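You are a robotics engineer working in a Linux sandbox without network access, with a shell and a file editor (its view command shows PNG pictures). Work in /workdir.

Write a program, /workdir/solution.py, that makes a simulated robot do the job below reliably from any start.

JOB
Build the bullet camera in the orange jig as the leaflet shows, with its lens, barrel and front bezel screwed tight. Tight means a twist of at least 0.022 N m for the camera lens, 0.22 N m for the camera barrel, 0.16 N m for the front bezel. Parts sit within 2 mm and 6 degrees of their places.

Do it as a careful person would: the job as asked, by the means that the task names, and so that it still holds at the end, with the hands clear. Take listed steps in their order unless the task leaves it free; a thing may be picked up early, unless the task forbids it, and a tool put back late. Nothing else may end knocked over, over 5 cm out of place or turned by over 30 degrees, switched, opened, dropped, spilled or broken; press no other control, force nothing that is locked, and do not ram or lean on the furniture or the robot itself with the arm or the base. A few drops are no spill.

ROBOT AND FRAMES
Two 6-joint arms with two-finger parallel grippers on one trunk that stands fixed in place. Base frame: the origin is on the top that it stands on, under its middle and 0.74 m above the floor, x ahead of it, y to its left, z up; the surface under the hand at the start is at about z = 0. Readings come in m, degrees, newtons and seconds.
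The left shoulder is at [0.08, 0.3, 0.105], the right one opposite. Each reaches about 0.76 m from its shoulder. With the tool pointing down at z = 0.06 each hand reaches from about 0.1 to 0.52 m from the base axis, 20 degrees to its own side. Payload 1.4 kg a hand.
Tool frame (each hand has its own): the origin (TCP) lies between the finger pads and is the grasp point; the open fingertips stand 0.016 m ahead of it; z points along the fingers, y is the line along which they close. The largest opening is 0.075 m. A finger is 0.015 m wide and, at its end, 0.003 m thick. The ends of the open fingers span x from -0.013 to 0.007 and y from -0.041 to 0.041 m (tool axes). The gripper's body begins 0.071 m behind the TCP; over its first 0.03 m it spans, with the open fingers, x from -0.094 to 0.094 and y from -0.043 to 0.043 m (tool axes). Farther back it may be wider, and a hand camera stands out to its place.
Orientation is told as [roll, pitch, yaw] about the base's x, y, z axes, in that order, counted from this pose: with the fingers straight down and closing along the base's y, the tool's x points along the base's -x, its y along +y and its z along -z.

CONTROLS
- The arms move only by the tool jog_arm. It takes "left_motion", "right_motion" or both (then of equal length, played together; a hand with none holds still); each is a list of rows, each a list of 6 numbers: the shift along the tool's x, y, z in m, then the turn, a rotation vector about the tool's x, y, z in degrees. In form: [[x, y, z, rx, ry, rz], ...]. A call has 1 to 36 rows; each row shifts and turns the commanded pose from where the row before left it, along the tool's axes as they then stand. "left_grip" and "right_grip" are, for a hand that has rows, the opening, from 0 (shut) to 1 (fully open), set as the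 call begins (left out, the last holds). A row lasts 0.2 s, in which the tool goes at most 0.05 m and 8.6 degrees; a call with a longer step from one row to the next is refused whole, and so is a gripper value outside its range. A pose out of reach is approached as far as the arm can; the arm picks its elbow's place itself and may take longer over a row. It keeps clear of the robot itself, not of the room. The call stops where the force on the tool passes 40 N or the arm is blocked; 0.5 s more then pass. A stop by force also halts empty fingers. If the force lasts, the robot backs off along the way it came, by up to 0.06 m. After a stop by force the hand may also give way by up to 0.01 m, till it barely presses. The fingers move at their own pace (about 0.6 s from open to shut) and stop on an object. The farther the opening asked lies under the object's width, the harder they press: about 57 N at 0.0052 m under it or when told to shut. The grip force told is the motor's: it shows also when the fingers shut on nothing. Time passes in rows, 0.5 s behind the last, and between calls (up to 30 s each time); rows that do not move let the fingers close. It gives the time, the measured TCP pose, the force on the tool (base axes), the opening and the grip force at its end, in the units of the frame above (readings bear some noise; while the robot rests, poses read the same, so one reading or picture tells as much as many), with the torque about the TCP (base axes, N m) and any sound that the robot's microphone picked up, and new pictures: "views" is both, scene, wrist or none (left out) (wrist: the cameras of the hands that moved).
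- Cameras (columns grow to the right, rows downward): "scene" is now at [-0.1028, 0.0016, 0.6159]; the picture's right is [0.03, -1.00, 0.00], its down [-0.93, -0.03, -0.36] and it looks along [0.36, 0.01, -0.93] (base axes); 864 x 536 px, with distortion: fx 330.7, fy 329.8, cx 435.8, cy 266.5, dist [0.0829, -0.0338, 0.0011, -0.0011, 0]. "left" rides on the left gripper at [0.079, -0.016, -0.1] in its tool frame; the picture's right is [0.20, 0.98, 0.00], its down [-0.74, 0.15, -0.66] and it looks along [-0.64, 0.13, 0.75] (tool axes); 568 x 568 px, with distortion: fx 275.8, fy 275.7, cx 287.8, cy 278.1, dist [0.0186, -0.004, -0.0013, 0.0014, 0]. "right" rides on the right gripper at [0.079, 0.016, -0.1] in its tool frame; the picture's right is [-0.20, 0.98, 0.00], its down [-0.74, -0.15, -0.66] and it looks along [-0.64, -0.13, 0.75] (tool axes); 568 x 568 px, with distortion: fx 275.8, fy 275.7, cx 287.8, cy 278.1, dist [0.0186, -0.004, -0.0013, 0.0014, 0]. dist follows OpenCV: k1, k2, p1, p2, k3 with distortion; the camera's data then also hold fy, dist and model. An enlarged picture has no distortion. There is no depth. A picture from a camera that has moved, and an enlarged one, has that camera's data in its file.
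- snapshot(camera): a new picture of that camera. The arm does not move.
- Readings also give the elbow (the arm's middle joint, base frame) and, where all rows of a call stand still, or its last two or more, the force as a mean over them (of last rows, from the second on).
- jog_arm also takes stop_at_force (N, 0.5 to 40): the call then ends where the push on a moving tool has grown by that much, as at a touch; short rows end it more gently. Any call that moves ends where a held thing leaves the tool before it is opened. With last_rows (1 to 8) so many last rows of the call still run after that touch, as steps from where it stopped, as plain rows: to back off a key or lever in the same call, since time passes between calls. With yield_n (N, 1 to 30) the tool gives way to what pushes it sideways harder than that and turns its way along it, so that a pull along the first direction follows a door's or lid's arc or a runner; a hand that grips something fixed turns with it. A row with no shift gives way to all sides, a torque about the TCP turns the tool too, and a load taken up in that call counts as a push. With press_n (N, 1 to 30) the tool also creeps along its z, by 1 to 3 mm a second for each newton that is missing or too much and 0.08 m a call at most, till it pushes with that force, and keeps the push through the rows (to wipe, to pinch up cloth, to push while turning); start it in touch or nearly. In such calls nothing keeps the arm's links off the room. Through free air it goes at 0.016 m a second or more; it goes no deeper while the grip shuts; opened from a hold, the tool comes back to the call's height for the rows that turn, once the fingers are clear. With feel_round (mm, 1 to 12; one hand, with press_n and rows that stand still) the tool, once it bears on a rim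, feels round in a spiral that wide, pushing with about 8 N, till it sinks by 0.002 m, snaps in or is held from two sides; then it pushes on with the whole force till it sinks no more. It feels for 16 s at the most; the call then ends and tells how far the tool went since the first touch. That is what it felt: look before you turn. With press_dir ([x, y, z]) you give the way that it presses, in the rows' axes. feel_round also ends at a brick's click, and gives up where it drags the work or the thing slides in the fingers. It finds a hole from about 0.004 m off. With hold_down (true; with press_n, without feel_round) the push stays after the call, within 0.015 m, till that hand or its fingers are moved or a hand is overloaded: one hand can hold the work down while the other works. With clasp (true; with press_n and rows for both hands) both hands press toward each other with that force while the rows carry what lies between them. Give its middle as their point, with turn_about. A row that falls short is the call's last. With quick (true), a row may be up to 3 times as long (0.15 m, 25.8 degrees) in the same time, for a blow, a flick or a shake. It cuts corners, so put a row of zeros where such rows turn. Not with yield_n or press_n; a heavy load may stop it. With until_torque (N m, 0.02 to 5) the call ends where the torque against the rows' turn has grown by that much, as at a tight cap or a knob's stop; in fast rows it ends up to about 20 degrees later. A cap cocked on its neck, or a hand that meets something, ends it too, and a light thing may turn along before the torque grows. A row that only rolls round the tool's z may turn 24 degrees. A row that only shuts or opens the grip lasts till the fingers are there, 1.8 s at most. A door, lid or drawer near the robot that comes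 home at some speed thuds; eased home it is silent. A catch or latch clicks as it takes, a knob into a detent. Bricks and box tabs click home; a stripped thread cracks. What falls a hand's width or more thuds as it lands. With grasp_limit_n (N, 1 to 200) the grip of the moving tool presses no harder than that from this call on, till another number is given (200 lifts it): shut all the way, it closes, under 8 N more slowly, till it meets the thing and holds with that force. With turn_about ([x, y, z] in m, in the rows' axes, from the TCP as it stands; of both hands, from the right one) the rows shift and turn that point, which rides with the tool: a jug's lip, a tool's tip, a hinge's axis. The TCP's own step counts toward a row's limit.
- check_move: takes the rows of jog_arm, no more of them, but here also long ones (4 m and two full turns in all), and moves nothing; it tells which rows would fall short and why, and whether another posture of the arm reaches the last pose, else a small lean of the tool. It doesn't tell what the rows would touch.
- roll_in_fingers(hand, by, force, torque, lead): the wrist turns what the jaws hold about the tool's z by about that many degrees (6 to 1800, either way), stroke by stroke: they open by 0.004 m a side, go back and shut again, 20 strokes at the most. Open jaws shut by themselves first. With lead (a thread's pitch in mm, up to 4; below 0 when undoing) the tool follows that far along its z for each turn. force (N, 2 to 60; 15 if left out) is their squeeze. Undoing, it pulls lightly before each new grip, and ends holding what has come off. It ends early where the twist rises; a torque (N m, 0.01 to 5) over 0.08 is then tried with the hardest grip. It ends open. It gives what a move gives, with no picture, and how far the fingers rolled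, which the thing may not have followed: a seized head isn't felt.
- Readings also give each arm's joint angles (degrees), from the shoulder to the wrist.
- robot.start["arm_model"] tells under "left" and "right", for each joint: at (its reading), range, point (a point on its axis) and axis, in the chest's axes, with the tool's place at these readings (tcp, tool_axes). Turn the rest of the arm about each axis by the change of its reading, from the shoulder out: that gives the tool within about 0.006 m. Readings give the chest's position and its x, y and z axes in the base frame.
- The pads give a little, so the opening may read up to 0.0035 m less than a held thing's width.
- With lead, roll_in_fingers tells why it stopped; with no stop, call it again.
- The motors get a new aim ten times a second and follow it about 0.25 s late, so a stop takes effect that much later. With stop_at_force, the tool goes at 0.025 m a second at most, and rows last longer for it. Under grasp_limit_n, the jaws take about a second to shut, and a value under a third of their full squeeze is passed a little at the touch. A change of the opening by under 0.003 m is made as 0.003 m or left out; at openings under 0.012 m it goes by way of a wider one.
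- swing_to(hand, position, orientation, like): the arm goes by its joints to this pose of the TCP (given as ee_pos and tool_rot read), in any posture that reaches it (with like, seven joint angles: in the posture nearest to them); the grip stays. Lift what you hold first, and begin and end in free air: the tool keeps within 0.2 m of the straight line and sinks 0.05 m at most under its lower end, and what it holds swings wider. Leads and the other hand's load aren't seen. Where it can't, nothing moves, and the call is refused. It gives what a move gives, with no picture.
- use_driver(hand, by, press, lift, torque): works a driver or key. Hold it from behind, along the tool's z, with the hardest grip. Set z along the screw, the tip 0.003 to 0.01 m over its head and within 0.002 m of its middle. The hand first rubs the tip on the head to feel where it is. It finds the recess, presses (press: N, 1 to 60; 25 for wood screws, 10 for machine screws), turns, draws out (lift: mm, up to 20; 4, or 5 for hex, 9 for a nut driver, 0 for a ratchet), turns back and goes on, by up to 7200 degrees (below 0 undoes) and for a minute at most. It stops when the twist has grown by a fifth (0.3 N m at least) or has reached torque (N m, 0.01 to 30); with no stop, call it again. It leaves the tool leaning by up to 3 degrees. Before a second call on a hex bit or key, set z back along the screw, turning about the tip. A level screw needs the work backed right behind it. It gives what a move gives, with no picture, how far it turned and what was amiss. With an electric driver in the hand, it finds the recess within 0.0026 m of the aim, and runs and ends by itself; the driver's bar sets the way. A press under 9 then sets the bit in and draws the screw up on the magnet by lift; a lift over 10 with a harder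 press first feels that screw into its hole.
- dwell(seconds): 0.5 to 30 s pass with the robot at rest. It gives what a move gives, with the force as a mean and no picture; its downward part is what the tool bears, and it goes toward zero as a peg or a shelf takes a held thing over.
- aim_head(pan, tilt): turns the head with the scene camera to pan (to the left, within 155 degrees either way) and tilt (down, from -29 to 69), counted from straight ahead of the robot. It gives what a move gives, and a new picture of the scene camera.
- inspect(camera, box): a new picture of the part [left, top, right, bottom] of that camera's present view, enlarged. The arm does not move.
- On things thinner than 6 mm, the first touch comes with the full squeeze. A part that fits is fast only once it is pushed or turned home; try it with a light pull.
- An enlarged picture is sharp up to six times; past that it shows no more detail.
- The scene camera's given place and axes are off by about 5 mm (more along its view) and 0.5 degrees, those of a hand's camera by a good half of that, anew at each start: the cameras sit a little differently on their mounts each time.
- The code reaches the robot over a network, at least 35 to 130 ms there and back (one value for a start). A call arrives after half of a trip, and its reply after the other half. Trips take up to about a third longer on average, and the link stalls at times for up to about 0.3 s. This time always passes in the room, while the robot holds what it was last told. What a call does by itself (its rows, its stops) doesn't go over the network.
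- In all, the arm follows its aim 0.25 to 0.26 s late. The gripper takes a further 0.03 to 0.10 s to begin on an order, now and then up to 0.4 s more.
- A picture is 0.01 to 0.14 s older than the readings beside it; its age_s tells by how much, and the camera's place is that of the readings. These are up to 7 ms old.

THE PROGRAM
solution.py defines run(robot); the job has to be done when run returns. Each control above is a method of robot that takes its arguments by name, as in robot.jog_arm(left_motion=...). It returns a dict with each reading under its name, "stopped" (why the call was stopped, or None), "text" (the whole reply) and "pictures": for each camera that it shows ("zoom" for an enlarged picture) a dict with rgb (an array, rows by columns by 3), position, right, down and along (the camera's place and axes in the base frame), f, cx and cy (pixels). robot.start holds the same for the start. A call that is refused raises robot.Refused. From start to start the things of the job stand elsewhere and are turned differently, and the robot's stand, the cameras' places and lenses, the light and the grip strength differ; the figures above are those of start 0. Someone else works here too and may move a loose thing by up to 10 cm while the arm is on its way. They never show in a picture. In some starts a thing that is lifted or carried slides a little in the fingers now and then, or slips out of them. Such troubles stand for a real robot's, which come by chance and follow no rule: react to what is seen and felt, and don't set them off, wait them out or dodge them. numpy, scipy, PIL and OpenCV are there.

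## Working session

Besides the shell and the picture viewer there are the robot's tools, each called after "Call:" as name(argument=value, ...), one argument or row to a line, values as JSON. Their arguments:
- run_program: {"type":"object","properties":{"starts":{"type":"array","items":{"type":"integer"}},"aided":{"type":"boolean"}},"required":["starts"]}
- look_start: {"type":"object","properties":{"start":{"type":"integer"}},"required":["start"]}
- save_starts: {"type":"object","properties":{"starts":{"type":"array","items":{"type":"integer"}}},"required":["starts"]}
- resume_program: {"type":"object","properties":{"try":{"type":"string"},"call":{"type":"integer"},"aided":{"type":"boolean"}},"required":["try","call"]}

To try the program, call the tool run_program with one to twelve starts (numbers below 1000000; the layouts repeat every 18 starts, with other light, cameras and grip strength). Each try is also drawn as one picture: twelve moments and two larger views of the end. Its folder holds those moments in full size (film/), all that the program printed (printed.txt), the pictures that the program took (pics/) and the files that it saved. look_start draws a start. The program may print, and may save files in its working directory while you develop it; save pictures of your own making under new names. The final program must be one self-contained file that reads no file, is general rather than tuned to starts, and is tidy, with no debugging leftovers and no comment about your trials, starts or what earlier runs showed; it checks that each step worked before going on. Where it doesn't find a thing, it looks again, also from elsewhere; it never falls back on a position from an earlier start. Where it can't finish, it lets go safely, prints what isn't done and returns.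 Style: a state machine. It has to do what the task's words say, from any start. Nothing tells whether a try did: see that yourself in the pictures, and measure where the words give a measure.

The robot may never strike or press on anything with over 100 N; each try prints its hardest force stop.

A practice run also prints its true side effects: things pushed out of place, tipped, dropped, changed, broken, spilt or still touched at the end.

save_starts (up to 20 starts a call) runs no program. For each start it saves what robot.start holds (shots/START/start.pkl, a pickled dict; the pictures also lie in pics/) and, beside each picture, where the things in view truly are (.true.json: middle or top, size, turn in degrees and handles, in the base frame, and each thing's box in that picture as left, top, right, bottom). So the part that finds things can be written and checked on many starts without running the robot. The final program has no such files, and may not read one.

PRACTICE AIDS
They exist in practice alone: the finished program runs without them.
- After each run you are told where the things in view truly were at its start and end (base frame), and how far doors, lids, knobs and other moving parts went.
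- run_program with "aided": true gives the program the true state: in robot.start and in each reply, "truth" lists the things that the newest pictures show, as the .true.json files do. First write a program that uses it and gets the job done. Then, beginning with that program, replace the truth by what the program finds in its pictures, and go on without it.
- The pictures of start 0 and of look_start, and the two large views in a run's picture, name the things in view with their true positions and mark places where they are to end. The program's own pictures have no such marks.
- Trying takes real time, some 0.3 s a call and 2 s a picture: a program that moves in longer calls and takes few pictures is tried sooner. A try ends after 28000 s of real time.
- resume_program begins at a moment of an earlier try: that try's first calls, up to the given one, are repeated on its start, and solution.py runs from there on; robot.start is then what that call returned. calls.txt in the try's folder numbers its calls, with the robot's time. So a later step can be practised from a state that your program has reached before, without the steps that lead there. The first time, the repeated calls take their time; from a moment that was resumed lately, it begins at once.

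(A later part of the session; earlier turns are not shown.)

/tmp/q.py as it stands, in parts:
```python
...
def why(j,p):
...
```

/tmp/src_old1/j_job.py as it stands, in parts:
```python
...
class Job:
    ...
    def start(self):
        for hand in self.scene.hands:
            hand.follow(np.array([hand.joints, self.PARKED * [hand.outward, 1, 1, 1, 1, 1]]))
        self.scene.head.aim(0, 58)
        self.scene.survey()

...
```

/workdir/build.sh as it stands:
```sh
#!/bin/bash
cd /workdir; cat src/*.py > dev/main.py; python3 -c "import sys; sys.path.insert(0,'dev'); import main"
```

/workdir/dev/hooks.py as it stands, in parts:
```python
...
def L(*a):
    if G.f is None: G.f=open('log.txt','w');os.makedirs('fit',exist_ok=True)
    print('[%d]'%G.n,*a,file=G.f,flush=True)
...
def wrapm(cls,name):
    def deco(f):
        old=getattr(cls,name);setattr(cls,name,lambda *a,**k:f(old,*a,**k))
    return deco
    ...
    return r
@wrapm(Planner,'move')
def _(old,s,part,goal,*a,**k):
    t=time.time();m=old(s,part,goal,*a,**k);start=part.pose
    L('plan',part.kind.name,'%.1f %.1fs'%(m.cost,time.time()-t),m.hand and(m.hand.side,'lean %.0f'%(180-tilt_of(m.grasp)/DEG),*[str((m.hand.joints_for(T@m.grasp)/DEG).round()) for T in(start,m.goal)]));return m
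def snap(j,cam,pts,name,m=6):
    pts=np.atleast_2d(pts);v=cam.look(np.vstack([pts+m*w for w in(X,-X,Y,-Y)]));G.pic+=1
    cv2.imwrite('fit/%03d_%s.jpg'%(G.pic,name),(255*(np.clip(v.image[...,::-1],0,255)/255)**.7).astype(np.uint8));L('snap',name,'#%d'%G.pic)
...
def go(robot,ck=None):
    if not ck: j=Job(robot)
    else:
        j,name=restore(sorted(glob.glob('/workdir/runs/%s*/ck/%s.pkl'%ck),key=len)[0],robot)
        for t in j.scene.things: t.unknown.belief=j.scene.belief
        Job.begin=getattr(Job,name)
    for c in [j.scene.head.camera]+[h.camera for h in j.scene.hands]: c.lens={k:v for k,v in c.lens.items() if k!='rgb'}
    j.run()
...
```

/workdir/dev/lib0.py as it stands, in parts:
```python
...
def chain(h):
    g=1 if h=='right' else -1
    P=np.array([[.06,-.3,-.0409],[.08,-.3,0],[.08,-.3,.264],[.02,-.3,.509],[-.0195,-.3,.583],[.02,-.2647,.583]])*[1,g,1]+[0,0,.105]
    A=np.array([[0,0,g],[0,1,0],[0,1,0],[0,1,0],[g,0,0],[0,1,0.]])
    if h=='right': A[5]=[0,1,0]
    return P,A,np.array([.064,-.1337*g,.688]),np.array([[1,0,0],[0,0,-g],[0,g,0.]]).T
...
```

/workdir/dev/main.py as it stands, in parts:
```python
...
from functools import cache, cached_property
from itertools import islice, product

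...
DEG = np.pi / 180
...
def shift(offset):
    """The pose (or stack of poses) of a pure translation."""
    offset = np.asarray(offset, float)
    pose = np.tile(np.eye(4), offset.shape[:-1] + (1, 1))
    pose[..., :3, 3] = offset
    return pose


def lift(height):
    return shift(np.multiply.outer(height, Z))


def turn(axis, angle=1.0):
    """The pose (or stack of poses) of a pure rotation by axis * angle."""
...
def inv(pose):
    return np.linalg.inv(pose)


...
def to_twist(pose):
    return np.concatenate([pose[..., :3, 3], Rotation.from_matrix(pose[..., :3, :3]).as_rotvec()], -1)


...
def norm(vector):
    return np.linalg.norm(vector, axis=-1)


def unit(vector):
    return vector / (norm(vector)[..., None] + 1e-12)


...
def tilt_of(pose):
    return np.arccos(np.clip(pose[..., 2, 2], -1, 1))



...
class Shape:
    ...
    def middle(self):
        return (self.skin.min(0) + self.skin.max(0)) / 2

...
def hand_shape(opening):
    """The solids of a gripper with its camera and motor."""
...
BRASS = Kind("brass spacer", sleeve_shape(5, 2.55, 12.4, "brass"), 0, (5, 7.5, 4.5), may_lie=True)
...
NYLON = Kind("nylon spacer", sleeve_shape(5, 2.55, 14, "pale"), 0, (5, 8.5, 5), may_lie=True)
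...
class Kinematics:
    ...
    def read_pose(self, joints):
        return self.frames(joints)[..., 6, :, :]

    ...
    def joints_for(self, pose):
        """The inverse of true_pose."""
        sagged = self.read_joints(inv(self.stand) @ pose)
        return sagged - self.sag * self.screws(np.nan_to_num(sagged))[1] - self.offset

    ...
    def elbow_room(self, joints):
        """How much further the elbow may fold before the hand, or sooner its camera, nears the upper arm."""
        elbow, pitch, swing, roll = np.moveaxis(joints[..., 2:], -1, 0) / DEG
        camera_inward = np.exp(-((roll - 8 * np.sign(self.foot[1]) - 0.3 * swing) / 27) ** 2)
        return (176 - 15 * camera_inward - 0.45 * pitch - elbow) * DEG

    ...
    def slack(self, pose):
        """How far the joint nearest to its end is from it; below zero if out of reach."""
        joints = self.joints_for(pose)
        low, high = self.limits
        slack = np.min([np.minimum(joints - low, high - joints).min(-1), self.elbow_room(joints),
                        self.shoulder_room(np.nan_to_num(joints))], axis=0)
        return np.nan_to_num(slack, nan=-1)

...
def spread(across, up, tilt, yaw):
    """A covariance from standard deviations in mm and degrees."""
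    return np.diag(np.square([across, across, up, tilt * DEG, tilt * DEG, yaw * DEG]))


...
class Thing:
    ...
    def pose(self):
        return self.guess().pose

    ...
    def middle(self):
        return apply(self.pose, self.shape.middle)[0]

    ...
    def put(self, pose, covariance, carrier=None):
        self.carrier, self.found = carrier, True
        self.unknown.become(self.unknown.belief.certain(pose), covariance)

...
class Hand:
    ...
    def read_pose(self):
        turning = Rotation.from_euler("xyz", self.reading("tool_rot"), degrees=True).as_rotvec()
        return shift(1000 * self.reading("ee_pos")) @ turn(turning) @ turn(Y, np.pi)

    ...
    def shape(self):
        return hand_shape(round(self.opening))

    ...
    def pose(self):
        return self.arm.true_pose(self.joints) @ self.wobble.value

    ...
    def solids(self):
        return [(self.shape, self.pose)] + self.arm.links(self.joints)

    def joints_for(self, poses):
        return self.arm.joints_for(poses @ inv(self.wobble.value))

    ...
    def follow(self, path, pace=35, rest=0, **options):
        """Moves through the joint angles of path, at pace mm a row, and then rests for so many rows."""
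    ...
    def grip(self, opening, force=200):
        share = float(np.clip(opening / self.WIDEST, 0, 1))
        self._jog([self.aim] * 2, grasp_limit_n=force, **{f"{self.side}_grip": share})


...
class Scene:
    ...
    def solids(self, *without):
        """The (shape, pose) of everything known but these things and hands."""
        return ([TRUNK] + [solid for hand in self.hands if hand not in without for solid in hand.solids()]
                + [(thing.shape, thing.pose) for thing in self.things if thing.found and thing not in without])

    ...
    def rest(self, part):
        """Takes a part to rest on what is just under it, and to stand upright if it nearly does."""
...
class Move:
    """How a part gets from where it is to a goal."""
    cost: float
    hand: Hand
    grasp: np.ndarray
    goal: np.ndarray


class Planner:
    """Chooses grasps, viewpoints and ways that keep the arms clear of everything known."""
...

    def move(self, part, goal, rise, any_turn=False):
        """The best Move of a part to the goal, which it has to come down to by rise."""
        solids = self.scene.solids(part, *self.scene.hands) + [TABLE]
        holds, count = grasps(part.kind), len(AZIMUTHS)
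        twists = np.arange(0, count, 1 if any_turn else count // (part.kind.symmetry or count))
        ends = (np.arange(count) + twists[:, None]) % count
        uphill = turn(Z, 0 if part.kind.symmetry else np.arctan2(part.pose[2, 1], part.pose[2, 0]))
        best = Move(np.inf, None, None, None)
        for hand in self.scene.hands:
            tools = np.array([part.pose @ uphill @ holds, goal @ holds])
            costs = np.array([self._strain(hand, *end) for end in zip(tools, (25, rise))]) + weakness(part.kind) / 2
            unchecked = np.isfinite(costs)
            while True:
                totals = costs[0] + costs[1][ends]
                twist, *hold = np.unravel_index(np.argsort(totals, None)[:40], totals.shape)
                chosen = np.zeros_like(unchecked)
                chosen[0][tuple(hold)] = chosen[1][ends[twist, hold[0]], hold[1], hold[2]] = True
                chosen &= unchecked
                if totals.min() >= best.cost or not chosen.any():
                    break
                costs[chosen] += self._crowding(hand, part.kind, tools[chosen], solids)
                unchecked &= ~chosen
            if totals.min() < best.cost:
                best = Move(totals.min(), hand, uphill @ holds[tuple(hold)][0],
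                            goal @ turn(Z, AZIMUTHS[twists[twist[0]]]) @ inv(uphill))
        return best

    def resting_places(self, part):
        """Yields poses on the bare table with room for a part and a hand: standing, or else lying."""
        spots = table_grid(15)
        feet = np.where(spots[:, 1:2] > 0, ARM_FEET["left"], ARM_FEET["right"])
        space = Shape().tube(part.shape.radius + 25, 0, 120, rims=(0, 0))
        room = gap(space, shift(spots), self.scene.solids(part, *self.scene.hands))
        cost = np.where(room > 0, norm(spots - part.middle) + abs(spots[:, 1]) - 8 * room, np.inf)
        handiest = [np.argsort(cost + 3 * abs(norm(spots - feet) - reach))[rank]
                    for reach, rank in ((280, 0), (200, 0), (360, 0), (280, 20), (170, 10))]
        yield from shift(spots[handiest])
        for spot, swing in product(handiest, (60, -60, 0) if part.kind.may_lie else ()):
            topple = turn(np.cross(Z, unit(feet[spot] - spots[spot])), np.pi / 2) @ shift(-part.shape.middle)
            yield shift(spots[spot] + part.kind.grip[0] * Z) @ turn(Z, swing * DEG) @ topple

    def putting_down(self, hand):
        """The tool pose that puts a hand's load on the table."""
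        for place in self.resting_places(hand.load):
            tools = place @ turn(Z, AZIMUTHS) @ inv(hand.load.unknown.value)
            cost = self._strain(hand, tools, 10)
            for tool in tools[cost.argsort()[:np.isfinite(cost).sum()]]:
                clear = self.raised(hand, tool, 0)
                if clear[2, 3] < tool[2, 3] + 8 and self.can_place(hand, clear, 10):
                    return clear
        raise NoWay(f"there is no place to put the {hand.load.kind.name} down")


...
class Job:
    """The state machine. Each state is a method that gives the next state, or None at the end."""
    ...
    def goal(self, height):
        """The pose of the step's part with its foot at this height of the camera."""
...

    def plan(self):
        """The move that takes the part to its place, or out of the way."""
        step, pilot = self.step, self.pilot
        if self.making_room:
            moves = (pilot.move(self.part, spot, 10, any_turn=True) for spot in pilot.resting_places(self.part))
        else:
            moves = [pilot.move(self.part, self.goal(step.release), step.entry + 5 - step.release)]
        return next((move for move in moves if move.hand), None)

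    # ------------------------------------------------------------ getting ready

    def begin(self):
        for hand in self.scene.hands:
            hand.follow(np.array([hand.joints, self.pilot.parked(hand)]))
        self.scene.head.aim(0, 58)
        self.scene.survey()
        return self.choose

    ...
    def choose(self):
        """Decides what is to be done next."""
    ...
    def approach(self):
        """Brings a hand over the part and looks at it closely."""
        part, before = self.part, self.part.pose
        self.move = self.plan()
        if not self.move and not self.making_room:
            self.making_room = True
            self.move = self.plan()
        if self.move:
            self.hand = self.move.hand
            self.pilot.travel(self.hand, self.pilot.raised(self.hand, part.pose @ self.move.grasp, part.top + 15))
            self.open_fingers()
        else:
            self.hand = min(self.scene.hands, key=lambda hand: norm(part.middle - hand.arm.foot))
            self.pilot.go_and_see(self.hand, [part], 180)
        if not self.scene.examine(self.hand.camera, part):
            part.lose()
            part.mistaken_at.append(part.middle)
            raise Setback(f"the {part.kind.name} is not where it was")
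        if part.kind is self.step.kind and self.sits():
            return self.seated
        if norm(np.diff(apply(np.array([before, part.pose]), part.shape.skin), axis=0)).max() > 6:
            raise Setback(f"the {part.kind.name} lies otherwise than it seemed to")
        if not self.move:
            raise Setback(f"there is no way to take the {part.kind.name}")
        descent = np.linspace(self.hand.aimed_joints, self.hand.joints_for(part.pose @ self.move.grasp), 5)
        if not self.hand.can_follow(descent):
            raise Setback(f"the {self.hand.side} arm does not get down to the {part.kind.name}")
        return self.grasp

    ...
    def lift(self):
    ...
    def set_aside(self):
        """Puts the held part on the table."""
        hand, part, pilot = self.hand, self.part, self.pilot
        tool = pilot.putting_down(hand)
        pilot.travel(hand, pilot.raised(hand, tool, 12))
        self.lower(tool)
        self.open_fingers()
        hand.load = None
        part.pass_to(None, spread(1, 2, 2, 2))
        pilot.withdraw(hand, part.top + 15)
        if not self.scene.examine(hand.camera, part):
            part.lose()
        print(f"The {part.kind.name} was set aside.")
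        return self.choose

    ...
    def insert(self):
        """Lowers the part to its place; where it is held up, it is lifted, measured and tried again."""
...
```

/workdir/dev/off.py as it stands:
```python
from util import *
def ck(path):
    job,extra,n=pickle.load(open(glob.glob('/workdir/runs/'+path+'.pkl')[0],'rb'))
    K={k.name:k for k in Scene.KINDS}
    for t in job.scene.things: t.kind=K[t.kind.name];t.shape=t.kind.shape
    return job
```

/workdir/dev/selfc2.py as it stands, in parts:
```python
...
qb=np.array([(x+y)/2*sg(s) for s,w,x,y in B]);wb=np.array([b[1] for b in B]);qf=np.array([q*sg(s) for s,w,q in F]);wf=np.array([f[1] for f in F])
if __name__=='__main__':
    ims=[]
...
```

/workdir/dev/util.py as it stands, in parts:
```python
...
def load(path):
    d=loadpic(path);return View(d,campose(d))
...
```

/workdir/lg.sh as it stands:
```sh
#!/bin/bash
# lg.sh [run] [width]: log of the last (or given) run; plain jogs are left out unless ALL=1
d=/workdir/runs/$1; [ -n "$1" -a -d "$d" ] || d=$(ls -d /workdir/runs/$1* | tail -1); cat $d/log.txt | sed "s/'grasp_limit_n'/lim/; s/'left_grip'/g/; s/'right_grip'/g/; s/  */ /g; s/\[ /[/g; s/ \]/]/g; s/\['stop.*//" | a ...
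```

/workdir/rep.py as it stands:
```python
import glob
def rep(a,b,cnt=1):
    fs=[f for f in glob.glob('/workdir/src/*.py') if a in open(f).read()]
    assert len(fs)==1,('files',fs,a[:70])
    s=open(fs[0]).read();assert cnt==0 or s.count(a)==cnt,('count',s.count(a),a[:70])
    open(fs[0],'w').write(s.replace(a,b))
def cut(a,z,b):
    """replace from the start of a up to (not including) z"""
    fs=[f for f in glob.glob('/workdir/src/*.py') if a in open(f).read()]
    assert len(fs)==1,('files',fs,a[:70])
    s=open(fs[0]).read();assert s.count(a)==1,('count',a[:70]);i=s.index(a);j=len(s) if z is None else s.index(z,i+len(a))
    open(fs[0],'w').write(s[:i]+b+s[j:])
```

```bash
cd /workdir; cat >> dev/hooks.py <<'EOF'
def until(n):
    old=Job.choose
    Job.choose=lambda s: None if len(s.fitted)>=n else old(s)
EOF
cat > full.sh <<'EOF'
#!/bin/bash
# full.sh [run call [until]]: dev solution that runs the whole job, or from a checkpoint
cd /workdir; ./build.sh; a=""; [ -n "$1" ] && a=",('$1',$2)"
cat > solution.py <<EOT
import sys; sys.path.insert(0,'/workdir/dev')
from hooks import *
${3:+until($3)}
@guarded
def run(robot): go(robot$a)
EOT
EOF
./full.sh 040_start3 141 2
```

```text
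(no output)
```

Call:
resume_program(
  try="040_start3",
  call=141,
  aided=true,
)

```text
start 3: the program ran to its end; ended at 237 s after 17 calls; force stops 0; side effects: none; picture: runs/043_start3/film.png
truly, at the start (base frame, m): tail cap middle [0.425, -0.207, 0.039], turned 121.0 degrees; sealing ring middle [0.293, 0.2, 0.018], turned -99.0 degrees; power board middle [0.197, 0.125, 0.021], turned -99.0 degrees; sensor board middle [0.494, 0.03, 0.014], turned 21.0 degrees; diode ring middle [0.28, 0.113, 0.019], turned -99.0 degrees; lens hood middle [0.139, -0.177, 0.009], turned 97.0 degrees; brass spacer middle [0.448, -0.427, 0.006], turned 121.0 degrees; nylon spacer middle [0.374, -0.469, 0.007], turned -83.0 degrees; brass spacer middle [0.485, -0.111, 0.006], turned -40.0 degrees; nylon spacer middle [0.261, -0.151, 0.007], turned 5.0 degrees; camera lens middle [0.24, -0.3, 0.024], turned 91.0 degrees; camera barrel middle [0.383, -0.334, 0.033], turned 124.0 degrees; front bezel middle [0.443, 0.036, 0.007], turned 145.0 degrees; output plug middle [0.31, 0.342, 0.019], turned -90.0 degrees; output plug middle [0.31, 0.384, 0.019], turned -90.0 degrees; blue relay middle [0.398, 0.44, 0.018], turned -82.0 degrees
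truly, at the end (base frame, m): tail cap middle [0.277, -0.071, 0.049], turned 90.0 degrees; sealing ring middle [0.277, -0.071, 0.035], turned -37.0 degrees; power board middle [0.197, 0.125, 0.021], turned -99.0 degrees; sensor board middle [0.494, 0.03, 0.014], turned 21.0 degrees; diode ring middle [0.28, 0.113, 0.019], turned -99.0 degrees; lens hood middle [0.139, -0.177, 0.009], turned 97.0 degrees; brass spacer middle [0.448, -0.427, 0.006], turned 121.0 degrees; nylon spacer middle [0.374, -0.469, 0.007], turned -83.0 degrees; nylon spacer middle [0.261, -0.151, 0.007], turned 5.0 degrees; camera lens middle [0.24, -0.3, 0.024], turned 91.0 degrees; camera barrel middle [0.383, -0.334, 0.033], turned 124.0 degrees; front bezel middle [0.443, 0.036, 0.007], turned 145.0 degrees; peg board middle [0.263, -0.249, 0.008], turned -89.0 degrees; ribbed parts board middle [0.245, 0.163, 0.008], turned -99.0 degrees; leaflet middle [0.637, -0.07, 0.133], turned -90.0 degrees; output plug middle [0.31, 0.342, 0.019], turned -90.0 degrees
```

```bash
cd /workdir; ./lg.sh "" 170 | head -40; ./full.sh 040_start31 329 7
```

```text
[141] == choose 1 sealing ring l 173s 
[141] == centre_ring 1 sealing ring r 173s 
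[141] route right 2.4s 14.0 10.0 30.0
[146] jog l 2 {lim: 200, g: 1.0} F [1.3, -2.9, 1.3] [0.06, -0.01, -0.02] w75.0 0.0 t 218.5 
[147] see l tail cap ok s0.77 v0.75 m0.7 [0.2 0.5 -0.9] [270.5 -71.8 10.5] t0.3 y89.9 #1
[147] see l sealing ring ok s0.79 v0.77 m0.5 [0. 0.2 -0.8] [270.8 -71.4 39.8] t12.7 y60.6 #2
[153] lower 0.3 errs [-0.6 -0.6 0.6 0.3 0.3]
[154] jog l 2 {lim: 6, g: 0.0} F [0.9, -1.2, 0.2] [0.01, 0.04, -0.01] w56.8 7.3 t 231.0 
[155] jog l 2 {lim: 200, g: 1.0} F [-1.2, 2.0, -0.4] [-0.02, -0.02, -0.03] w74.9 0.0 t 232.2 
[155] == check 1 sealing ring l 201s [277. -71. 35.] t0 y-37.0
[157] see l tail cap ok s0.70 v0.72 m1.1 [-0.8 -0.2 -1.] [269.9 -72. 10.5] t0.3 y89.7 #3
[157] see l sealing ring ok s0.73 v0.64 m0.6 [-0.6 -0.1 -0.4] [269.4 -72.2 33.6] t0.4 y89.7 #4
[158] see s tail cap ok s0.82 v0.67 m1.2 [-0.6 -0.4 -0.6] [270.2 -71.4 10.5] t0.3 y89.8 #5
[158] see s sealing ring ok s0.77 v0.62 m0.8 [0. -0.1 0.7] [269.8 -71.7 33.7] t0.4 y89.8 #6
[158] == seated 1 sealing ring l 207s [0.3 -0.5 0.] t0.5 y-180.0 [277. -71. 35.] t0 y-37.0
[158] SAY The sealing ring is in place.
```

Call:
resume_program(
  try="040_start31",
  call=329,
  aided=true,
)

```text
start 31: the program ran to its end; ended at 1173 s after 348 calls; force stops 0; side effects: none; picture: runs/044_start31/film.png
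truly, at the start (base frame, m): tail cap middle [0.172, 0.071, 0.039], turned 177.0 degrees; sealing ring middle [0.41, 0.233, 0.018], turned -91.0 degrees; power board middle [0.324, 0.147, 0.021], turned -91.0 degrees; sensor board middle [0.393, 0.059, 0.007], turned 98.0 degrees; diode ring middle [0.408, 0.145, 0.019], turned -91.0 degrees; lens hood middle [0.342, -0.01, 0.009], turned -118.0 degrees; brass spacer middle [0.55, -0.307, 0.006], turned -164.0 degrees; nylon spacer middle [0.4, -0.167, 0.007], turned 18.0 degrees; brass spacer middle [0.366, -0.142, 0.006], turned -79.0 degrees; nylon spacer middle [0.338, 0.065, 0.007], turned 17.0 degrees; camera lens middle [0.187, -0.189, 0.011], turned -170.0 degrees; camera barrel middle [0.415, -0.309, 0.033], turned 107.0 degrees; front bezel middle [0.318, -0.211, 0.007], turned -70.0 degrees; ribbed parts board middle [0.367, 0.19, 0.008], turned -91.0 degrees; output plug middle [0.31, 0.392, 0.019], turned -90.0 degrees; output plug middle [0.31, 0.434, 0.019], turned -90.0 degrees
truly, at the end (base frame, m): tail cap middle [0.277, -0.02, 0.049], turned 90.0 degrees; sealing ring middle [0.278, -0.02, 0.035], turned -47.0 degrees; power board middle [0.277, -0.02, 0.054], turned -90.0 degrees; sensor board middle [0.277, -0.02, 0.069], turned 90.0 degrees; diode ring middle [0.408, 0.145, 0.019], turned -91.0 degrees; lens hood middle [0.342, -0.01, 0.009], turned -118.0 degrees; nylon spacer middle [0.4, -0.167, 0.007], turned 18.0 degrees; nylon spacer middle [0.338, 0.065, 0.007], turned 17.0 degrees; camera lens middle [0.148, 0.04, 0.008], turned 77.0 degrees; camera barrel middle [0.415, -0.309, 0.033], turned 107.0 degrees; front bezel middle [0.318, -0.211, 0.007], turned -70.0 degrees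; pink fuse middle [0.246, 0.518, 0.017], turned -90.0 degrees; power unit chassis middle [0.313, 0.7, 0.011], turned -90.0 degrees; red fuse middle [0.246, 0.476, 0.017], turned -90.0 degrees; output plug middle [0.31, 0.518, 0.019], turned -90.0 degrees; purple fuse middle [0.246, 0.434, 0.017], turned -90.0 degrees
The camera lens was set aside.
The camera lens was set aside.
The camera lens was set aside.
The camera lens was set aside.
The camera lens was set aside.
The camera lens was set aside.
The camera lens was set aside.
The camera lens was set aside.
The camera lens was set aside.
The camera lens was set aside.
The camera lens was set aside.
The camera lens was set aside.
The camera lens was set aside.
Not done: camera lens, nylon spacer, nylon spacer, diode ring, lens hood, camera barrel, front bezel.
```

```bash
cd /workdir; ./lg.sh "" 170 | grep -v "jog" | head -70
```

```text
[329] == choose 6 sensor board l 328s 
[329] == approach 6 camera lens r 329s 
[329] plan camera lens inf 1.9s None
[329] plan camera lens inf 1.4s None
[329] plan camera lens inf 0.7s None
[329] plan camera lens inf 1.4s None
[329] plan camera lens inf 1.5s None
[329] plan camera lens inf 0.5s None
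[329] plan camera lens 5.5 2.9s ('right', 'lean 105', '[53. -17. 143. 54. -0. -70.]', '[62. 24. 104. 54. -17. 75.]')
[335] see r camera lens ok s0.74 v1.00 m0.9 [-1. 1.6 -1.8] [170.6 -183.1 16.7] t102.9 y33.2 #1
[336] == grasp 6 camera lens r 355s [187. -189. 11.] t103 y-170.0
[338] settled [-0.7 -1.1 10.9] [0.7 0.7 0.3] -0.15 [0.3 0.4 -0.6] 0.03
[339] see r camera lens ok s0.77 v1.00 m1.2 [-0.1 0.3 -2.9] [170. -182.1 14.7] t102.6 y33.2 #2
[345] lower 0.1 errs [0.6 0.6 0.5 0.3 0.1]
[345] settled [-0.1 -0.3 0.1]
[346] == lift 6 camera lens r 363s [188. -189. 12.] t103 y-172.0
[348] see r camera lens ok s0.84 v0.71 m1.5 [-0.3 0.4 -2.9] [170.8 -182.3 50.8] t102.5 y33.6 #3
[348] == set_aside 6 camera lens r 367s [188. -189. 47.] t103 y-172.0
[354] lower 0.3 errs [-0.1 0.5 0.4 0.3]
[357] see r camera lens ok s0.73 v1.00 m0.9 [-0.4 0.1 -3.2] [155.2 30.8 9.5] t89.4 y-102.9 #4
[357] SAY The camera lens was set aside.
[357] == choose 6 camera lens r 384s [149. 40. 8.] t90 y78.0
[357] == approach 6 camera lens r 384s [149. 40. 8.] t90 y78.0
[357] plan camera lens inf 5.8s None
[357] plan camera lens inf 5.2s None
[357] plan camera lens inf 4.6s None
[357] plan camera lens inf 5.2s None
[357] plan camera lens inf 4.6s None
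[357] plan camera lens inf 4.5s None
[357] plan camera lens 5.8 4.9s ('left', 'lean 105', '[-59. 20. 109. 62. 10. -47.]', '[-60. 21. 109. 63. 8. -48.]')
[363] see l camera lens ok s0.79 v1.00 m0.9 [-0.1 0.9 -2.7] [156.1 30.4 9.2] t89.0 y-102.6 #5
[364] == grasp 6 camera lens l 446s [149. 40. 8.] t90 y78.0
[365] settled [-0.2 -0.5 10.] [0.1 -0.8 0.7] -0.15
[366] see l camera lens ok s0.74 v1.00 m2.6 [-0.3 -0.7 -2.9] [156. 30.3 8.2] t89.1 y-102.7 #6
[372] lower -0.7 errs [-0.4 -0. 0.7 -0.1 -0.7]
[374] settled [0.6 0.2 -0.7] [-0.5 0.3 -1.3] 0.08 [-0.5 0.3 -1.3] 0.08
[375] == lift 6 camera lens l 457s [149. 40. 8.] t90 y78.0
[377] see l camera lens ok s0.90 v0.70 m1.3 [0.3 0.3 -2.1] [156.7 29.6 37.8] t88.9 y-102.6 #7
[377] == set_aside 6 camera lens l 461s [150. 39. 38.] t90 y78.0
[384] lower 0.7 errs [1.4 0.8 0.2 -0.3 0.7]
[387] see l camera lens ok s0.80 v1.00 m0.6 [-0.1 0.3 -2.1] [154.2 31.5 9.7] t89.2 y-103.0 #8
[387] SAY The camera lens was set aside.
[387] == choose 6 camera lens l 473s [148. 41. 8.] t90 y77.0
[387] == approach 6 camera lens r 473s [148. 41. 8.] t90 y77.0
[387] plan camera lens inf 5.6s None
[387] plan camera lens inf 5.2s None
[387] plan camera lens inf 4.7s None
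[387] plan camera lens inf 5.2s None
[387] plan camera lens inf 4.7s None
[387] plan camera lens inf 4.5s None
[387] plan camera lens 5.8 4.7s ('left', 'lean 105', '[-59. 20. 109. 62. 10. -47.]', '[-60. 21. 108. 63. 8. -48.]')
[391] see l camera lens ok s0.79 v1.00 m0.7 [0.1 -0.3 -2.3] [154.2 31.5 8.7] t89.1 y-102.9 #9
[392] == grasp 6 camera lens l 533s [148. 41. 8.] t90 y77.0
[393] settled [0.3 -1.4 8.9] [0.9 -0.3 0.1] -0.15
[394] see l camera lens ok s0.77 v1.00 m1.0 [-0.2 -0. -1.9] [154.4 31.4 8.1] t89.0 y-103.0 #10
[400] lower -0.1 errs [0.8 1.3 0.9 0.3 -0.1]
[402] settled [-0.8 0.3 -0.1] [-1.3 0.3 -0.2] 0.02 [-1. 0.3 -0.2] 0.01
[403] == lift 6 camera lens l 544s [148. 41. 9.] t90 y77.0
[405] see l camera lens ok s0.87 v0.69 m1.4 [0. 0.9 -1.4] [154.9 31. 37.9] t88.8 y-103.0 #11
[405] == set_aside 6 camera lens l 548s [148. 40. 38.] t90 y78.0
[411] lower 0.9 errs [0.3 0.4 1. 0.9]
[414] see l camera lens ok s0.80 v1.00 m0.7 [-0.3 0.2 -2.1] [154.1 31.2 8.9] t89.1 y-102.9 #12
[414] SAY The camera lens was set aside.
[414] == choose 6 camera lens l 561s [148. 41. 8.] t90 y77.0
[414] == approach 6 camera lens r 561s [148. 41. 8.] t90 y77.0
[414] plan camera lens inf 2.9s None
[414] plan camera lens inf 2.6s None
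[414] plan camera lens inf 2.3s None
[414] plan camera lens inf 2.6s None
[414] plan camera lens inf 2.3s None
```

```bash
cd /workdir; cat > /tmp/e5.py <<'EOF'
import sys; sys.path.insert(0,'/workdir')
from rep import *
rep('''    def move(self, part, goal, rise, any_turn=False):
        """The best Move of a part to the goal, which it has to come down to by rise."""''',
'''    def move(self, part, start, goal, rise, any_turn=False):
        """The best Move of a part from start to the goal, which it has to come down to by rise; None if there is none."""''')
rep('np.arctan2(part.pose[2, 1], part.pose[2, 0])','np.arctan2(start[2, 1], start[2, 0])')
rep('[part.pose @ uphill @ holds','[start @ uphill @ holds')
rep('''@ inv(uphill))
        return best
''','''@ inv(uphill))
        return best if best.hand else None
''')
cut('''        for spot, swing in product(handiest''','''            tools = place @ turn''','''        for swing, spot in product((60, -60, 0, 100, -100, 150, -150) if part.kind.may_lie else (), handiest):
            topple = turn(np.cross(Z, unit(feet[spot] - spots[spot])), np.pi / 2) @ shift(-part.shape.middle)
            yield shift(spots[spot] + part.kind.grip[0] * Z) @ turn(Z, swing * DEG) @ topple

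    def putting_down(self, hand, planned):
        """The tool pose that puts a hand's load on the table, in one of the planned poses if it can."""
        for place in chain(planned, self.resting_places(hand.load)):
''')
rep('from itertools import islice, product','from itertools import chain, islice, product')
rep('tool = pilot.putting_down(hand)','tool = pilot.putting_down(hand, [self.move.goal] if self.move.aside else [])')
rep('''    goal: np.ndarray

''','''    goal: np.ndarray
    aside: bool = False  # whether the goal is a resting place

''')
rep('def move(self, part, start, goal, rise, any_turn=False):','def move(self, part, start, goal, rise, aside=False):')
rep('twists = np.arange(0, count, 1 if any_turn else','twists = np.arange(0, count, 1 if aside else')
rep('@ inv(uphill))\n','@ inv(uphill), aside)\n')
cut('''    def plan(self):''','''    # ------------------------------------------------------------ getting ready''','''    def plan(self):
        """The move that takes the part to its place, or else to where it is out of the way and handier."""
        part, step, pilot = self.part, self.step, self.pilot

        def to_its_place(start):
            return pilot.move(part, start, self.goal(step.release), step.entry + 5 - step.release)

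        spots = (spot for spot in pilot.resting_places(part)
                 if tilt_of(spot) < DEG or part.kind is not step.kind or to_its_place(spot))
        moves = (pilot.move(part, part.pose, spot, 10, aside=True) for spot in spots)
        return not self.making_room and to_its_place(part.pose) or next(filter(None, moves), None)

''')
rep('''        if not self.move and not self.making_room:
            self.making_room = True
            self.move = self.plan()
        if self.move:
            self.hand = self.move.hand
''','''        if self.move:
            self.hand, self.making_room = self.move.hand, self.move.aside
''')
EOF
python3 /tmp/e5.py; ./build.sh; python3 - <<'EOF'
import re
s=open('/workdir/dev/hooks.py').read()
a=s.index("@wrapm(Planner,'move')");b=s.index("def snap(")
s=s[:a]+'''@wrapm(Planner,'move')
def _(old,s,part,start,goal,*a,**k):
    t=time.time();m=old(s,part,start,goal,*a,**k)
    L('plan',part.kind.name,'%.1f %.1fs'%(m.cost if m else np.inf,time.time()-t),m and(m.hand.side,'aside' if m.aside else '','lean %.0f'%(180-tilt_of(m.grasp)/DEG),*[str((m.hand.joints_for(T@m.grasp)/DEG).round()) for T in(start,m.goal)]));return m
'''+s[b:]
open('/workdir/dev/hooks.py','w').write(s)
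EOF
cat > /tmp/p.py <<'EOF'
import sys; sys.path.insert(0,'/workdir/dev')
from off import *
def first(run):
    for l in open('/workdir/runs/%s/log.txt'%run):
        if '== approach' in l: return ck(run+'/ck/'+l[1:l.index(']')])
if __name__=='__main__':
  for r in sys.argv[1:]:
    j=first(r);s=j.scene
    for h in s.hands: h.troubles=[]
    out=[];t0=time.time();n=0
    for k in BRASS,NYLON:
        a,b=[t for t in s.things if t.kind is k]
        if norm(a.middle-b.middle)<20 or not b.found: b.put(shift({'040_start4':[140,-319,0]}.get(r,[400,-500,0])),spread(1,1,1,1))
    for t in j.loose: s.rest(t)
    while len(j.fitted)<13:
        st=j.step;j.choose();p=j.part;t1=time.time()
        m=j.plan() if n<4 else None
        t=p.kind.name.replace('camera ','')[:6]+' '+('%s%.0f/%.0f'%(m.hand.side[0],m.cost,180-tilt_of(m.grasp)/DEG) if m else 'NONE%s'%p.middle.round())
        if m and m.aside: out.append(t+' ASIDE%s t%d %.0fs'%(m.goal[:2,3].round(),tilt_of(m.goal)/DEG+.5,time.time()-t1));p.put(m.goal,spread(1,1,1,1));n+=1;continue
        out.append(t);n=0
        p.put(m.goal@lift(st.seat-st.release) if m else j.goal(st.seat),spread(1,1,1,1));j.fitted.append(p)
    print(r,'%.0fs'%(time.time()-t0),'  '.join(out),flush=True)
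EOF
(python3 /tmp/p.py 040_start18 040_start25 040_start20 &  python3 /tmp/p.py 040_start4 040_start8 040_start31; wait)
```

```text
040_start18 60s tail c r1/0  sealin l8/7  power  r3/0  brass  r3/0  brass  r7/0  sensor l4/7 ASIDE[110.  20.] t0 7s  sensor r1/0  lens r8/90 ASIDE[ 372. -267.] t90 4s  lens r12/61  nylon  r4/0  nylon  r6/0  diode  r2/0  lens h r2/0  barrel r1/0  front  r3/0
040_start25 106s nylon  r4/0 ASIDE[140.  35.] t0 8s  tail c r1/0  sealin l6/0  power  l3/0  brass  r4/0  brass  l5/0  sensor r10/40  lens r4/90 ASIDE[114. -30.] t90 27s  lens r10/61  nylon  r5/0  nylon  r11/30  diode  l2/0  lens h l2/0  barrel r2/7  front  l3/0
040_start4 171s tail c r2/0  sealin l6/0  power  l6/0  brass  r3/0  brass  NONE[ 140. -319.    6.]  sensor r2/7  lens r1/0  nylon  r4/0  nylon  r6/0  diode  l3/7  lens h r2/0  barrel r2/0  front  r3/0
040_start20 59s sensor l2/0 ASIDE[155.  35.] t0 1s  tail c r1/0  sealin l6/0  power  l3/0  brass  l7/14  brass  l3/0  sensor l2/0  lens r2/0  nylon  l9/14  nylon  r10/0  diode  l2/0  lens h r3/0  barrel r2/7  front  l3/0
040_start8 61s tail c r1/0  sealin l11/14  power  r3/0  brass  r3/0  brass  r5/0  sensor r3/0  lens r1/0  nylon  r5/0  nylon  r5/0  diode  r3/0  lens h r2/0  barrel r1/0  front  r3/0
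040_start31 90s tail c l1/0  sealin l5/0  power  l4/0  brass  r3/0  brass  r7/14  sensor l3/7  lens r8/75 ASIDE[  37. -108.] t90 20s  lens r12/61  nylon  r5/0  nylon  r10/14  diode  l3/7  lens h r2/0  barrel r2/7  front  r3/0
```

```bash
cd /workdir; cat > /tmp/q3.py <<'EOF'
import sys; sys.path.insert(0,'/tmp')
from q import *
j=first('040_start4');b=[t for t in j.loose if t.kind is BRASS][1];b.put(shift([140,-319,0]),spread(1,1,1,1));why(j,b)
for h in j.scene.hands: print(to_twist(h.arm.stand)/U,h.arm.offset/DEG)
print([(t.kind.name,t.middle.round()) for t in j.scene.things])
EOF
python3 /tmp/q3.py; grep -A0 -m1 "== approach" runs/040_start4/log.txt; ls runs/040_start4/pics | head -30 | tr '\n' ' '
```

```text
brass spacer [ 140. -319.    6.] tilt 0 [0. 0. 1.] [('camera lens', array([ 225., -299.,   22.])), ('brass spacer', array([ 140., -319.,    6.]))]
left 140 15 3 0
   az 225 pitch -56 off 4 g -8.5 -8.8 25.0 c 4.7 [-73.  67.  36.  40.  47.  44.]
   az 225 pitch -56 off 2 g -8.9 -5.6 25.0 c 5.3 [-73.  66.  37.  39.  47.  45.]
   az 225 pitch -56 off 1 g -9.8 -6.6 25.0 c 4.6 [-73.  67.  37.  39.  47.  45.]
   az 240 pitch -56 off 2 g -8.9 -10.5 25.0 c 5.2 [-75.  53.  65.  13.  36.  27.]
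right 80 0 78 0
   az 285 pitch 40 off 3 g -3.4 5.2 25.0 c 5.9 [-54.  11. 139.  66. -11.  17.]
   az 300 pitch 40 off 3 g -3.4 20.0 25.0 c 5.9 [-44.  14. 136.  67.  -8.  13.]
   az 315 pitch 40 off 3 g -3.4 21.8 25.0 c 5.9 [-34.  16. 134.  68.  -5.  10.]
   az 300 pitch 40 off 2 g -4.5 19.5 25.0 c 5.3 [-44.  14. 137.  67.  -8.  14.]
[ 2.69  2.26  0.89  0.27 -0.2   0.13] [ 0.25  0.57 -0.49  1.    1.01  2.03]
[ 6.39 -0.04 -2.1   0.23 -0.88 -0.14] [-0.48  0.8  -0.29  2.23 -1.23 -0.98]
[('leaflet', array([ 635., -157.,  133.])), ('jig', array([275., -70.,   9.])), ('ribbed board', array([360., 166.,   8.])), ('peg board', array([ 263., -267.,    7.])), ('camera barrel', array([ 421., -267.,   32.])), ('tail cap', array([ 275., -142.,   39.])), ('sealing ring', array([382., 223.,  18.])), ('power board', array([339., 109.,  20.])), ('diode ring', array([417., 142.,  20.])), ('sensor board', array([334., -25.,  10.])), ('front bezel', array([ 372., -146.,    7.])), ('lens hood', array([ 481., -351.,    8.])), ('camera lens', array([ 225., -299.,   22.])), ('brass spacer', array([ 439., -117.,    6.])), ('brass spacer', array([ 140., -319.,    6.])), ('nylon spacer', array([166.,   1.,   7.])), ('nylon spacer', array([ 155., -147.,    7.]))]
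[76] == approach 0 tail cap r 320s  [ 278. -142.   39.] t0 y-178.0
000_left.json 000_left.png 000_right.json 000_right.png 000_scene.json 000_scene.png 004_scene.json 004_scene.png 005_zoom.json 005_zoom.png 006_zoom.json 006_zoom.png 007_zoom.json 007_zoom.png 008_zoom.json 008_zoom.png 009_zoom.json 009_zoom.png 010_zoom.json 010_zoom.png 011_zoom.json 011_zoom.png 012_zoom.json 012_zoom.png 014_zoom.json 014_zoom.png 016_zoom.json 016_zoom.png 017_zoom.json 017_zoom.png 
```

```bash
cd /workdir; cat > /tmp/q3.py <<'EOF'
import sys; sys.path.insert(0,'/tmp')
from q import *
j=first('040_start4');b=[t for t in j.loose if t.kind is BRASS][1];b.put(shift([140,-319,0]),spread(1,1,1,1))
s=j.scene;h=s.hands[1];solids=s.solids(b,*s.hands)+[TABLE];sh=hand_shape(18)
for pitch in (14,22,26,30,33,36):
  R=[]
  for az in range(0,360,5):
    T=b.pose@turn(Z,az*DEG)@lift(7.5)@turn(Y,np.pi+pitch*DEG)@lift(4.5-15.5-1.5)
    q=h.arm.joints_for(T);sl=h.arm.slack(lift([0,25])@T)/DEG
    if not np.isfinite(q).all(): continue
    R.append((az,*sl,gap(sh,T,solids),gap(sh,h.arm.read_pose(q),FOOT_BOXES),*q/DEG))
  R=np.array(R);k=np.argsort(-np.minimum(R[:,1:3].min(1),R[:,3:5].min(1)))[:3];print(pitch);print(R[k].round(1))
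EOF
python3 /tmp/q3.py
```

```text
14
[[295.   -2.7  -1.5   3.1  18.5 -39.7 -18.4 148.3  61.   -3.9  25.2]
 [290.   -2.7  -1.5   3.1  16.6 -42.3 -19.5 148.9  61.1  -4.4  27.5]
 [300.   -2.9  -1.7   3.1  20.9 -37.  -17.5 147.8  60.9  -3.4  22.9]]
22
[[295.   -1.1  -0.5   2.5  19.8 -42.8  -8.4 145.3  61.9  -6.   21.4]
 [290.   -1.1  -0.6   2.5  19.2 -45.8  -9.4 146.   61.8  -6.7  23.3]
 [300.   -1.2  -0.6   2.5  19.9 -39.9  -7.5 144.6  62.   -5.3  19.4]]
26
[[295.   -0.3  -0.1   2.2  18.  -44.1  -3.5 143.7  62.6  -6.9  19.7]
 [290.   -0.4  -0.1   2.2  17.9 -47.2  -4.5 144.5  62.4  -7.7  21.5]
 [300.   -0.4  -0.1   2.2  18.1 -41.   -2.6 142.9  62.8  -6.1  18. ]]
30
[[295.    0.5   0.4   1.9  15.9 -45.1   1.3 142.1  63.5  -7.7  18.2]
 [300.    0.4   0.4   1.9  19.3 -41.9   2.2 141.2  63.7  -6.8  16.6]
 [290.    0.4   0.3   1.9  15.8 -48.3   0.4 142.9  63.2  -8.5  19.8]]
33
[[295.    1.    0.8   1.7  16.1 -45.8   4.9 140.8  64.2  -8.2  17.1]
 [300.    1.    0.7   1.7  21.1 -42.5   5.8 139.9  64.5  -7.3  15.6]
 [290.    0.9   0.6   1.7  13.9 -49.1   4.  141.7  63.9  -9.   18.6]]
36
[[300.    1.6   1.1   1.5  22.8 -43.1   9.3 138.6  65.4  -7.7  14.7]
 [295.    1.6   1.1   1.5  17.5 -46.4   8.5 139.5  65.   -8.6  16.1]
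 [305.    1.5   1.    1.5  24.7 -39.8  10.  137.8  65.7  -6.8  13.3]]
```

View /workdir/runs/040_start4/pics/004_scene.png

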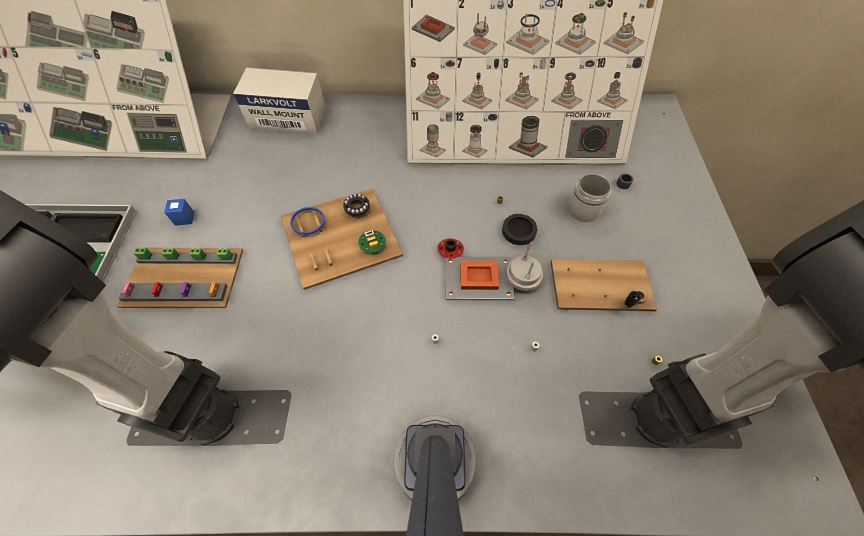

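```bash
cd /workdir/dev; cat selfc5.py | cut -c1-220; python3 - <<'EOF'
import pickle,glob,numpy as np
np.set_printoptions(precision=1,suppress=True,linewidth=200)
D=pickle.load(open(glob.glob('/workdir/runs/039_*/rays.pkl')[0],'rb'));print(len(D));print([type(x) for x in D[0]]);print(str(D[0])[:600])
EOF
```

```text
from selfc2 import *
from scipy.optimize import least_squares
def m1(q): return 176.5-.45*q[:,3]-15*np.exp(-((q[:,5]-8-.3*q[:,4])/27)**2)-q[:,2]
own=lambda q:norm(a.read_pose(q)[:,:2,3])>190
qm=qb[(m1(qb/DEG)>8)&~own(qb)];qo=qf[~own(qf)];print(len(qm),len(qo))
def g(sh,P,o):
    rel=inv(o[1])@P;return np.minimum(o[0].distance(apply(rel,sh.skin)).min(1),sh.distance(apply(inv(rel),o[0].skin)).min(1))
def rooms(q,T): return np.minimum(g(hand_shape(40),a.read_pose(q),T),g(*a.links(q)[2],T))
best=[]
for r in (30,40,50,60):
  for top in (120,160,200,250,300):
    for x in (-10,0,10):
      for lean in (0,10,20):
        T=(Shape().tube(r,0,top,rims=(0,0)),shift([x,0,0])@turn(Y,-lean*DEG));rb=rooms(qm,T);m=np.median(rb);rf=rooms(qo,T)
        best.append((round(abs(rb-m).mean()+np.maximum(m-rf,0).sum()/len(rb),1),r,top,x,lean,np.percentile(rb,[0,5,50,75,95,100]).round().tolist()))
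for b in sorted(best)[:6]: print(b)
rb=rooms(qm,TRUNK);print('present',np.percentile(rb,[0,5,50,75,95,100]).round(),np.percentile(rooms(qo,TRUNK),[0,5,10,25,50]).round())
k=np.argsort(-rb)[:6];print(np.c_[a.read_pose(qm[k])[:,:3,3],qm[k]/DEG,rb[k]].round())
880
[<class 'str'>, <class 'int'>, <class 'numpy.ndarray'>, <class 'str'>]
('left', 18, array([[-0.3,  0.2,  1.9,  0.9, -0. , -1.1],
       [-0.3,  0.2,  1.9,  0.9, -0. , -1.1],
       [-0.3,  0.2,  1.9,  0.9, -0. , -1. ],
       [-0.3,  0.3,  1.9,  1. , -0.1, -0.9],
       [-0.3,  0.3,  1.9,  1. , -0.1, -0.9],
       [-0.3,  0.3,  1.9,  1. , -0.1, -0.8],
       [-0.3,  0.3,  1.9,  1. , -0.1, -0.7],
       [-0.3,  0.3,  1.9,  1.1, -0.1, -0.7],
       [-0.3,  0.3,  1.9,  1.1, -0.1, -0.6],
       [-0.3,  0.4,  1.9,  1.1, -0.2, -0.6],
       [-0.3,  0.4,  1.9,  1.1, -0.2, -0.5],
       [-0.3,  0.4,  1.8,  1.1, -0.2, -0.4],
       [-0.3,  0.4,  1.8,  1.2, -0.2, -0.4],
  
```

```bash
cd /workdir; cat > solution.py <<'EOF'
import sys; sys.path.insert(0,'/workdir/dev')
from hooks import *
@guarded
def run(robot):
    j=Job(robot);s=j.scene;h=s.hands[1];rng=np.random.default_rng(1);out=[]
    h.follow(np.array([h.joints,np.array([-10,-15,110,55,0,0])*DEG]));h.grip(18)
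    for n in range(420):
        q=np.array([-10,-25,0,rng.uniform(35,84),rng.uniform(-30,30)*(n%3>0),rng.uniform(-110,100)])*DEG
        q[2]=h.arm.elbow_room(q)
        Q=q+np.outer(np.arange(-14,16),np.eye(6)[2])*DEG
        Q=Q[Q[:,2]<178*DEG]
        path=np.vstack([np.linspace(h.aimed_joints,Q[0],6)[:-1],Q])
        P=h.arm.read_pose(path)
        rows=to_twist(inv(P[:-1])@P[1:])/np.repeat([1000,DEG],3)
        out.append((path,robot.check_move(right_motion=rows.tolist())['text']))
    pickle.dump(out,open('rays.pkl','wb'))
EOF
```

```text
(no output)
```

Call:
run_program(
  starts=[4],
  aided=true,
)

```text
start 4: the program ran to its end; ended at 64 s after 422 calls; force stops 0; side effects: none; picture: runs/045_start4/film.png
truly, at the start (base frame, m): tail cap middle [0.278, -0.142, 0.039], turned -178.0 degrees; sealing ring middle [0.383, 0.222, 0.018], turned -67.0 degrees; power board middle [0.341, 0.108, 0.021], turned -67.0 degrees; sensor board middle [0.337, -0.025, 0.01], turned -176.0 degrees; diode ring middle [0.418, 0.141, 0.019], turned -67.0 degrees; lens hood middle [0.486, -0.35, 0.009], turned 103.0 degrees; brass spacer middle [0.443, -0.117, 0.006], turned 48.0 degrees; nylon spacer middle [0.158, -0.147, 0.007], turned 65.0 degrees; nylon spacer middle [0.168, 0.001, 0.007], turned 65.0 degrees; camera lens middle [0.228, -0.298, 0.023], turned 180.0 degrees; camera barrel middle [0.426, -0.267, 0.033], turned 51.0 degrees; front bezel middle [0.375, -0.145, 0.007], turned 154.0 degrees; output plug middle [0.31, 0.342, 0.019], turned -90.0 degrees; output plug middle [0.31, 0.384, 0.019], turned -90.0 degrees; blue relay middle [0.398, 0.44, 0.018], turned -82.0 degrees; ribbed parts board middle [0.362, 0.165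, 0.008], turned -67.0 degrees
truly, at the end (base frame, m): tail cap middle [0.278, -0.142, 0.039], turned -178.0 degrees; sealing ring middle [0.383, 0.222, 0.018], turned -67.0 degrees; power board middle [0.341, 0.108, 0.021], turned -67.0 degrees; sensor board middle [0.337, -0.025, 0.01], turned -176.0 degrees; diode ring middle [0.418, 0.141, 0.019], turned -67.0 degrees; lens hood middle [0.486, -0.35, 0.009], turned 103.0 degrees; brass spacer middle [0.443, -0.117, 0.006], turned 48.0 degrees; nylon spacer middle [0.158, -0.147, 0.007], turned 65.0 degrees; nylon spacer middle [0.168, 0.001, 0.007], turned 65.0 degrees; camera lens middle [0.228, -0.298, 0.023], turned 180.0 degrees; camera barrel middle [0.426, -0.267, 0.033], turned 51.0 degrees; front bezel middle [0.375, -0.145, 0.007], turned 154.0 degrees; output plug middle [0.31, 0.342, 0.019], turned -90.0 degrees; output plug middle [0.31, 0.384, 0.019], turned -90.0 degrees; blue relay middle [0.398, 0.44, 0.018], turned -82.0 degrees; ribbed parts board middle [0.362, 0.165, 0.008], turned -67.0 degrees
```

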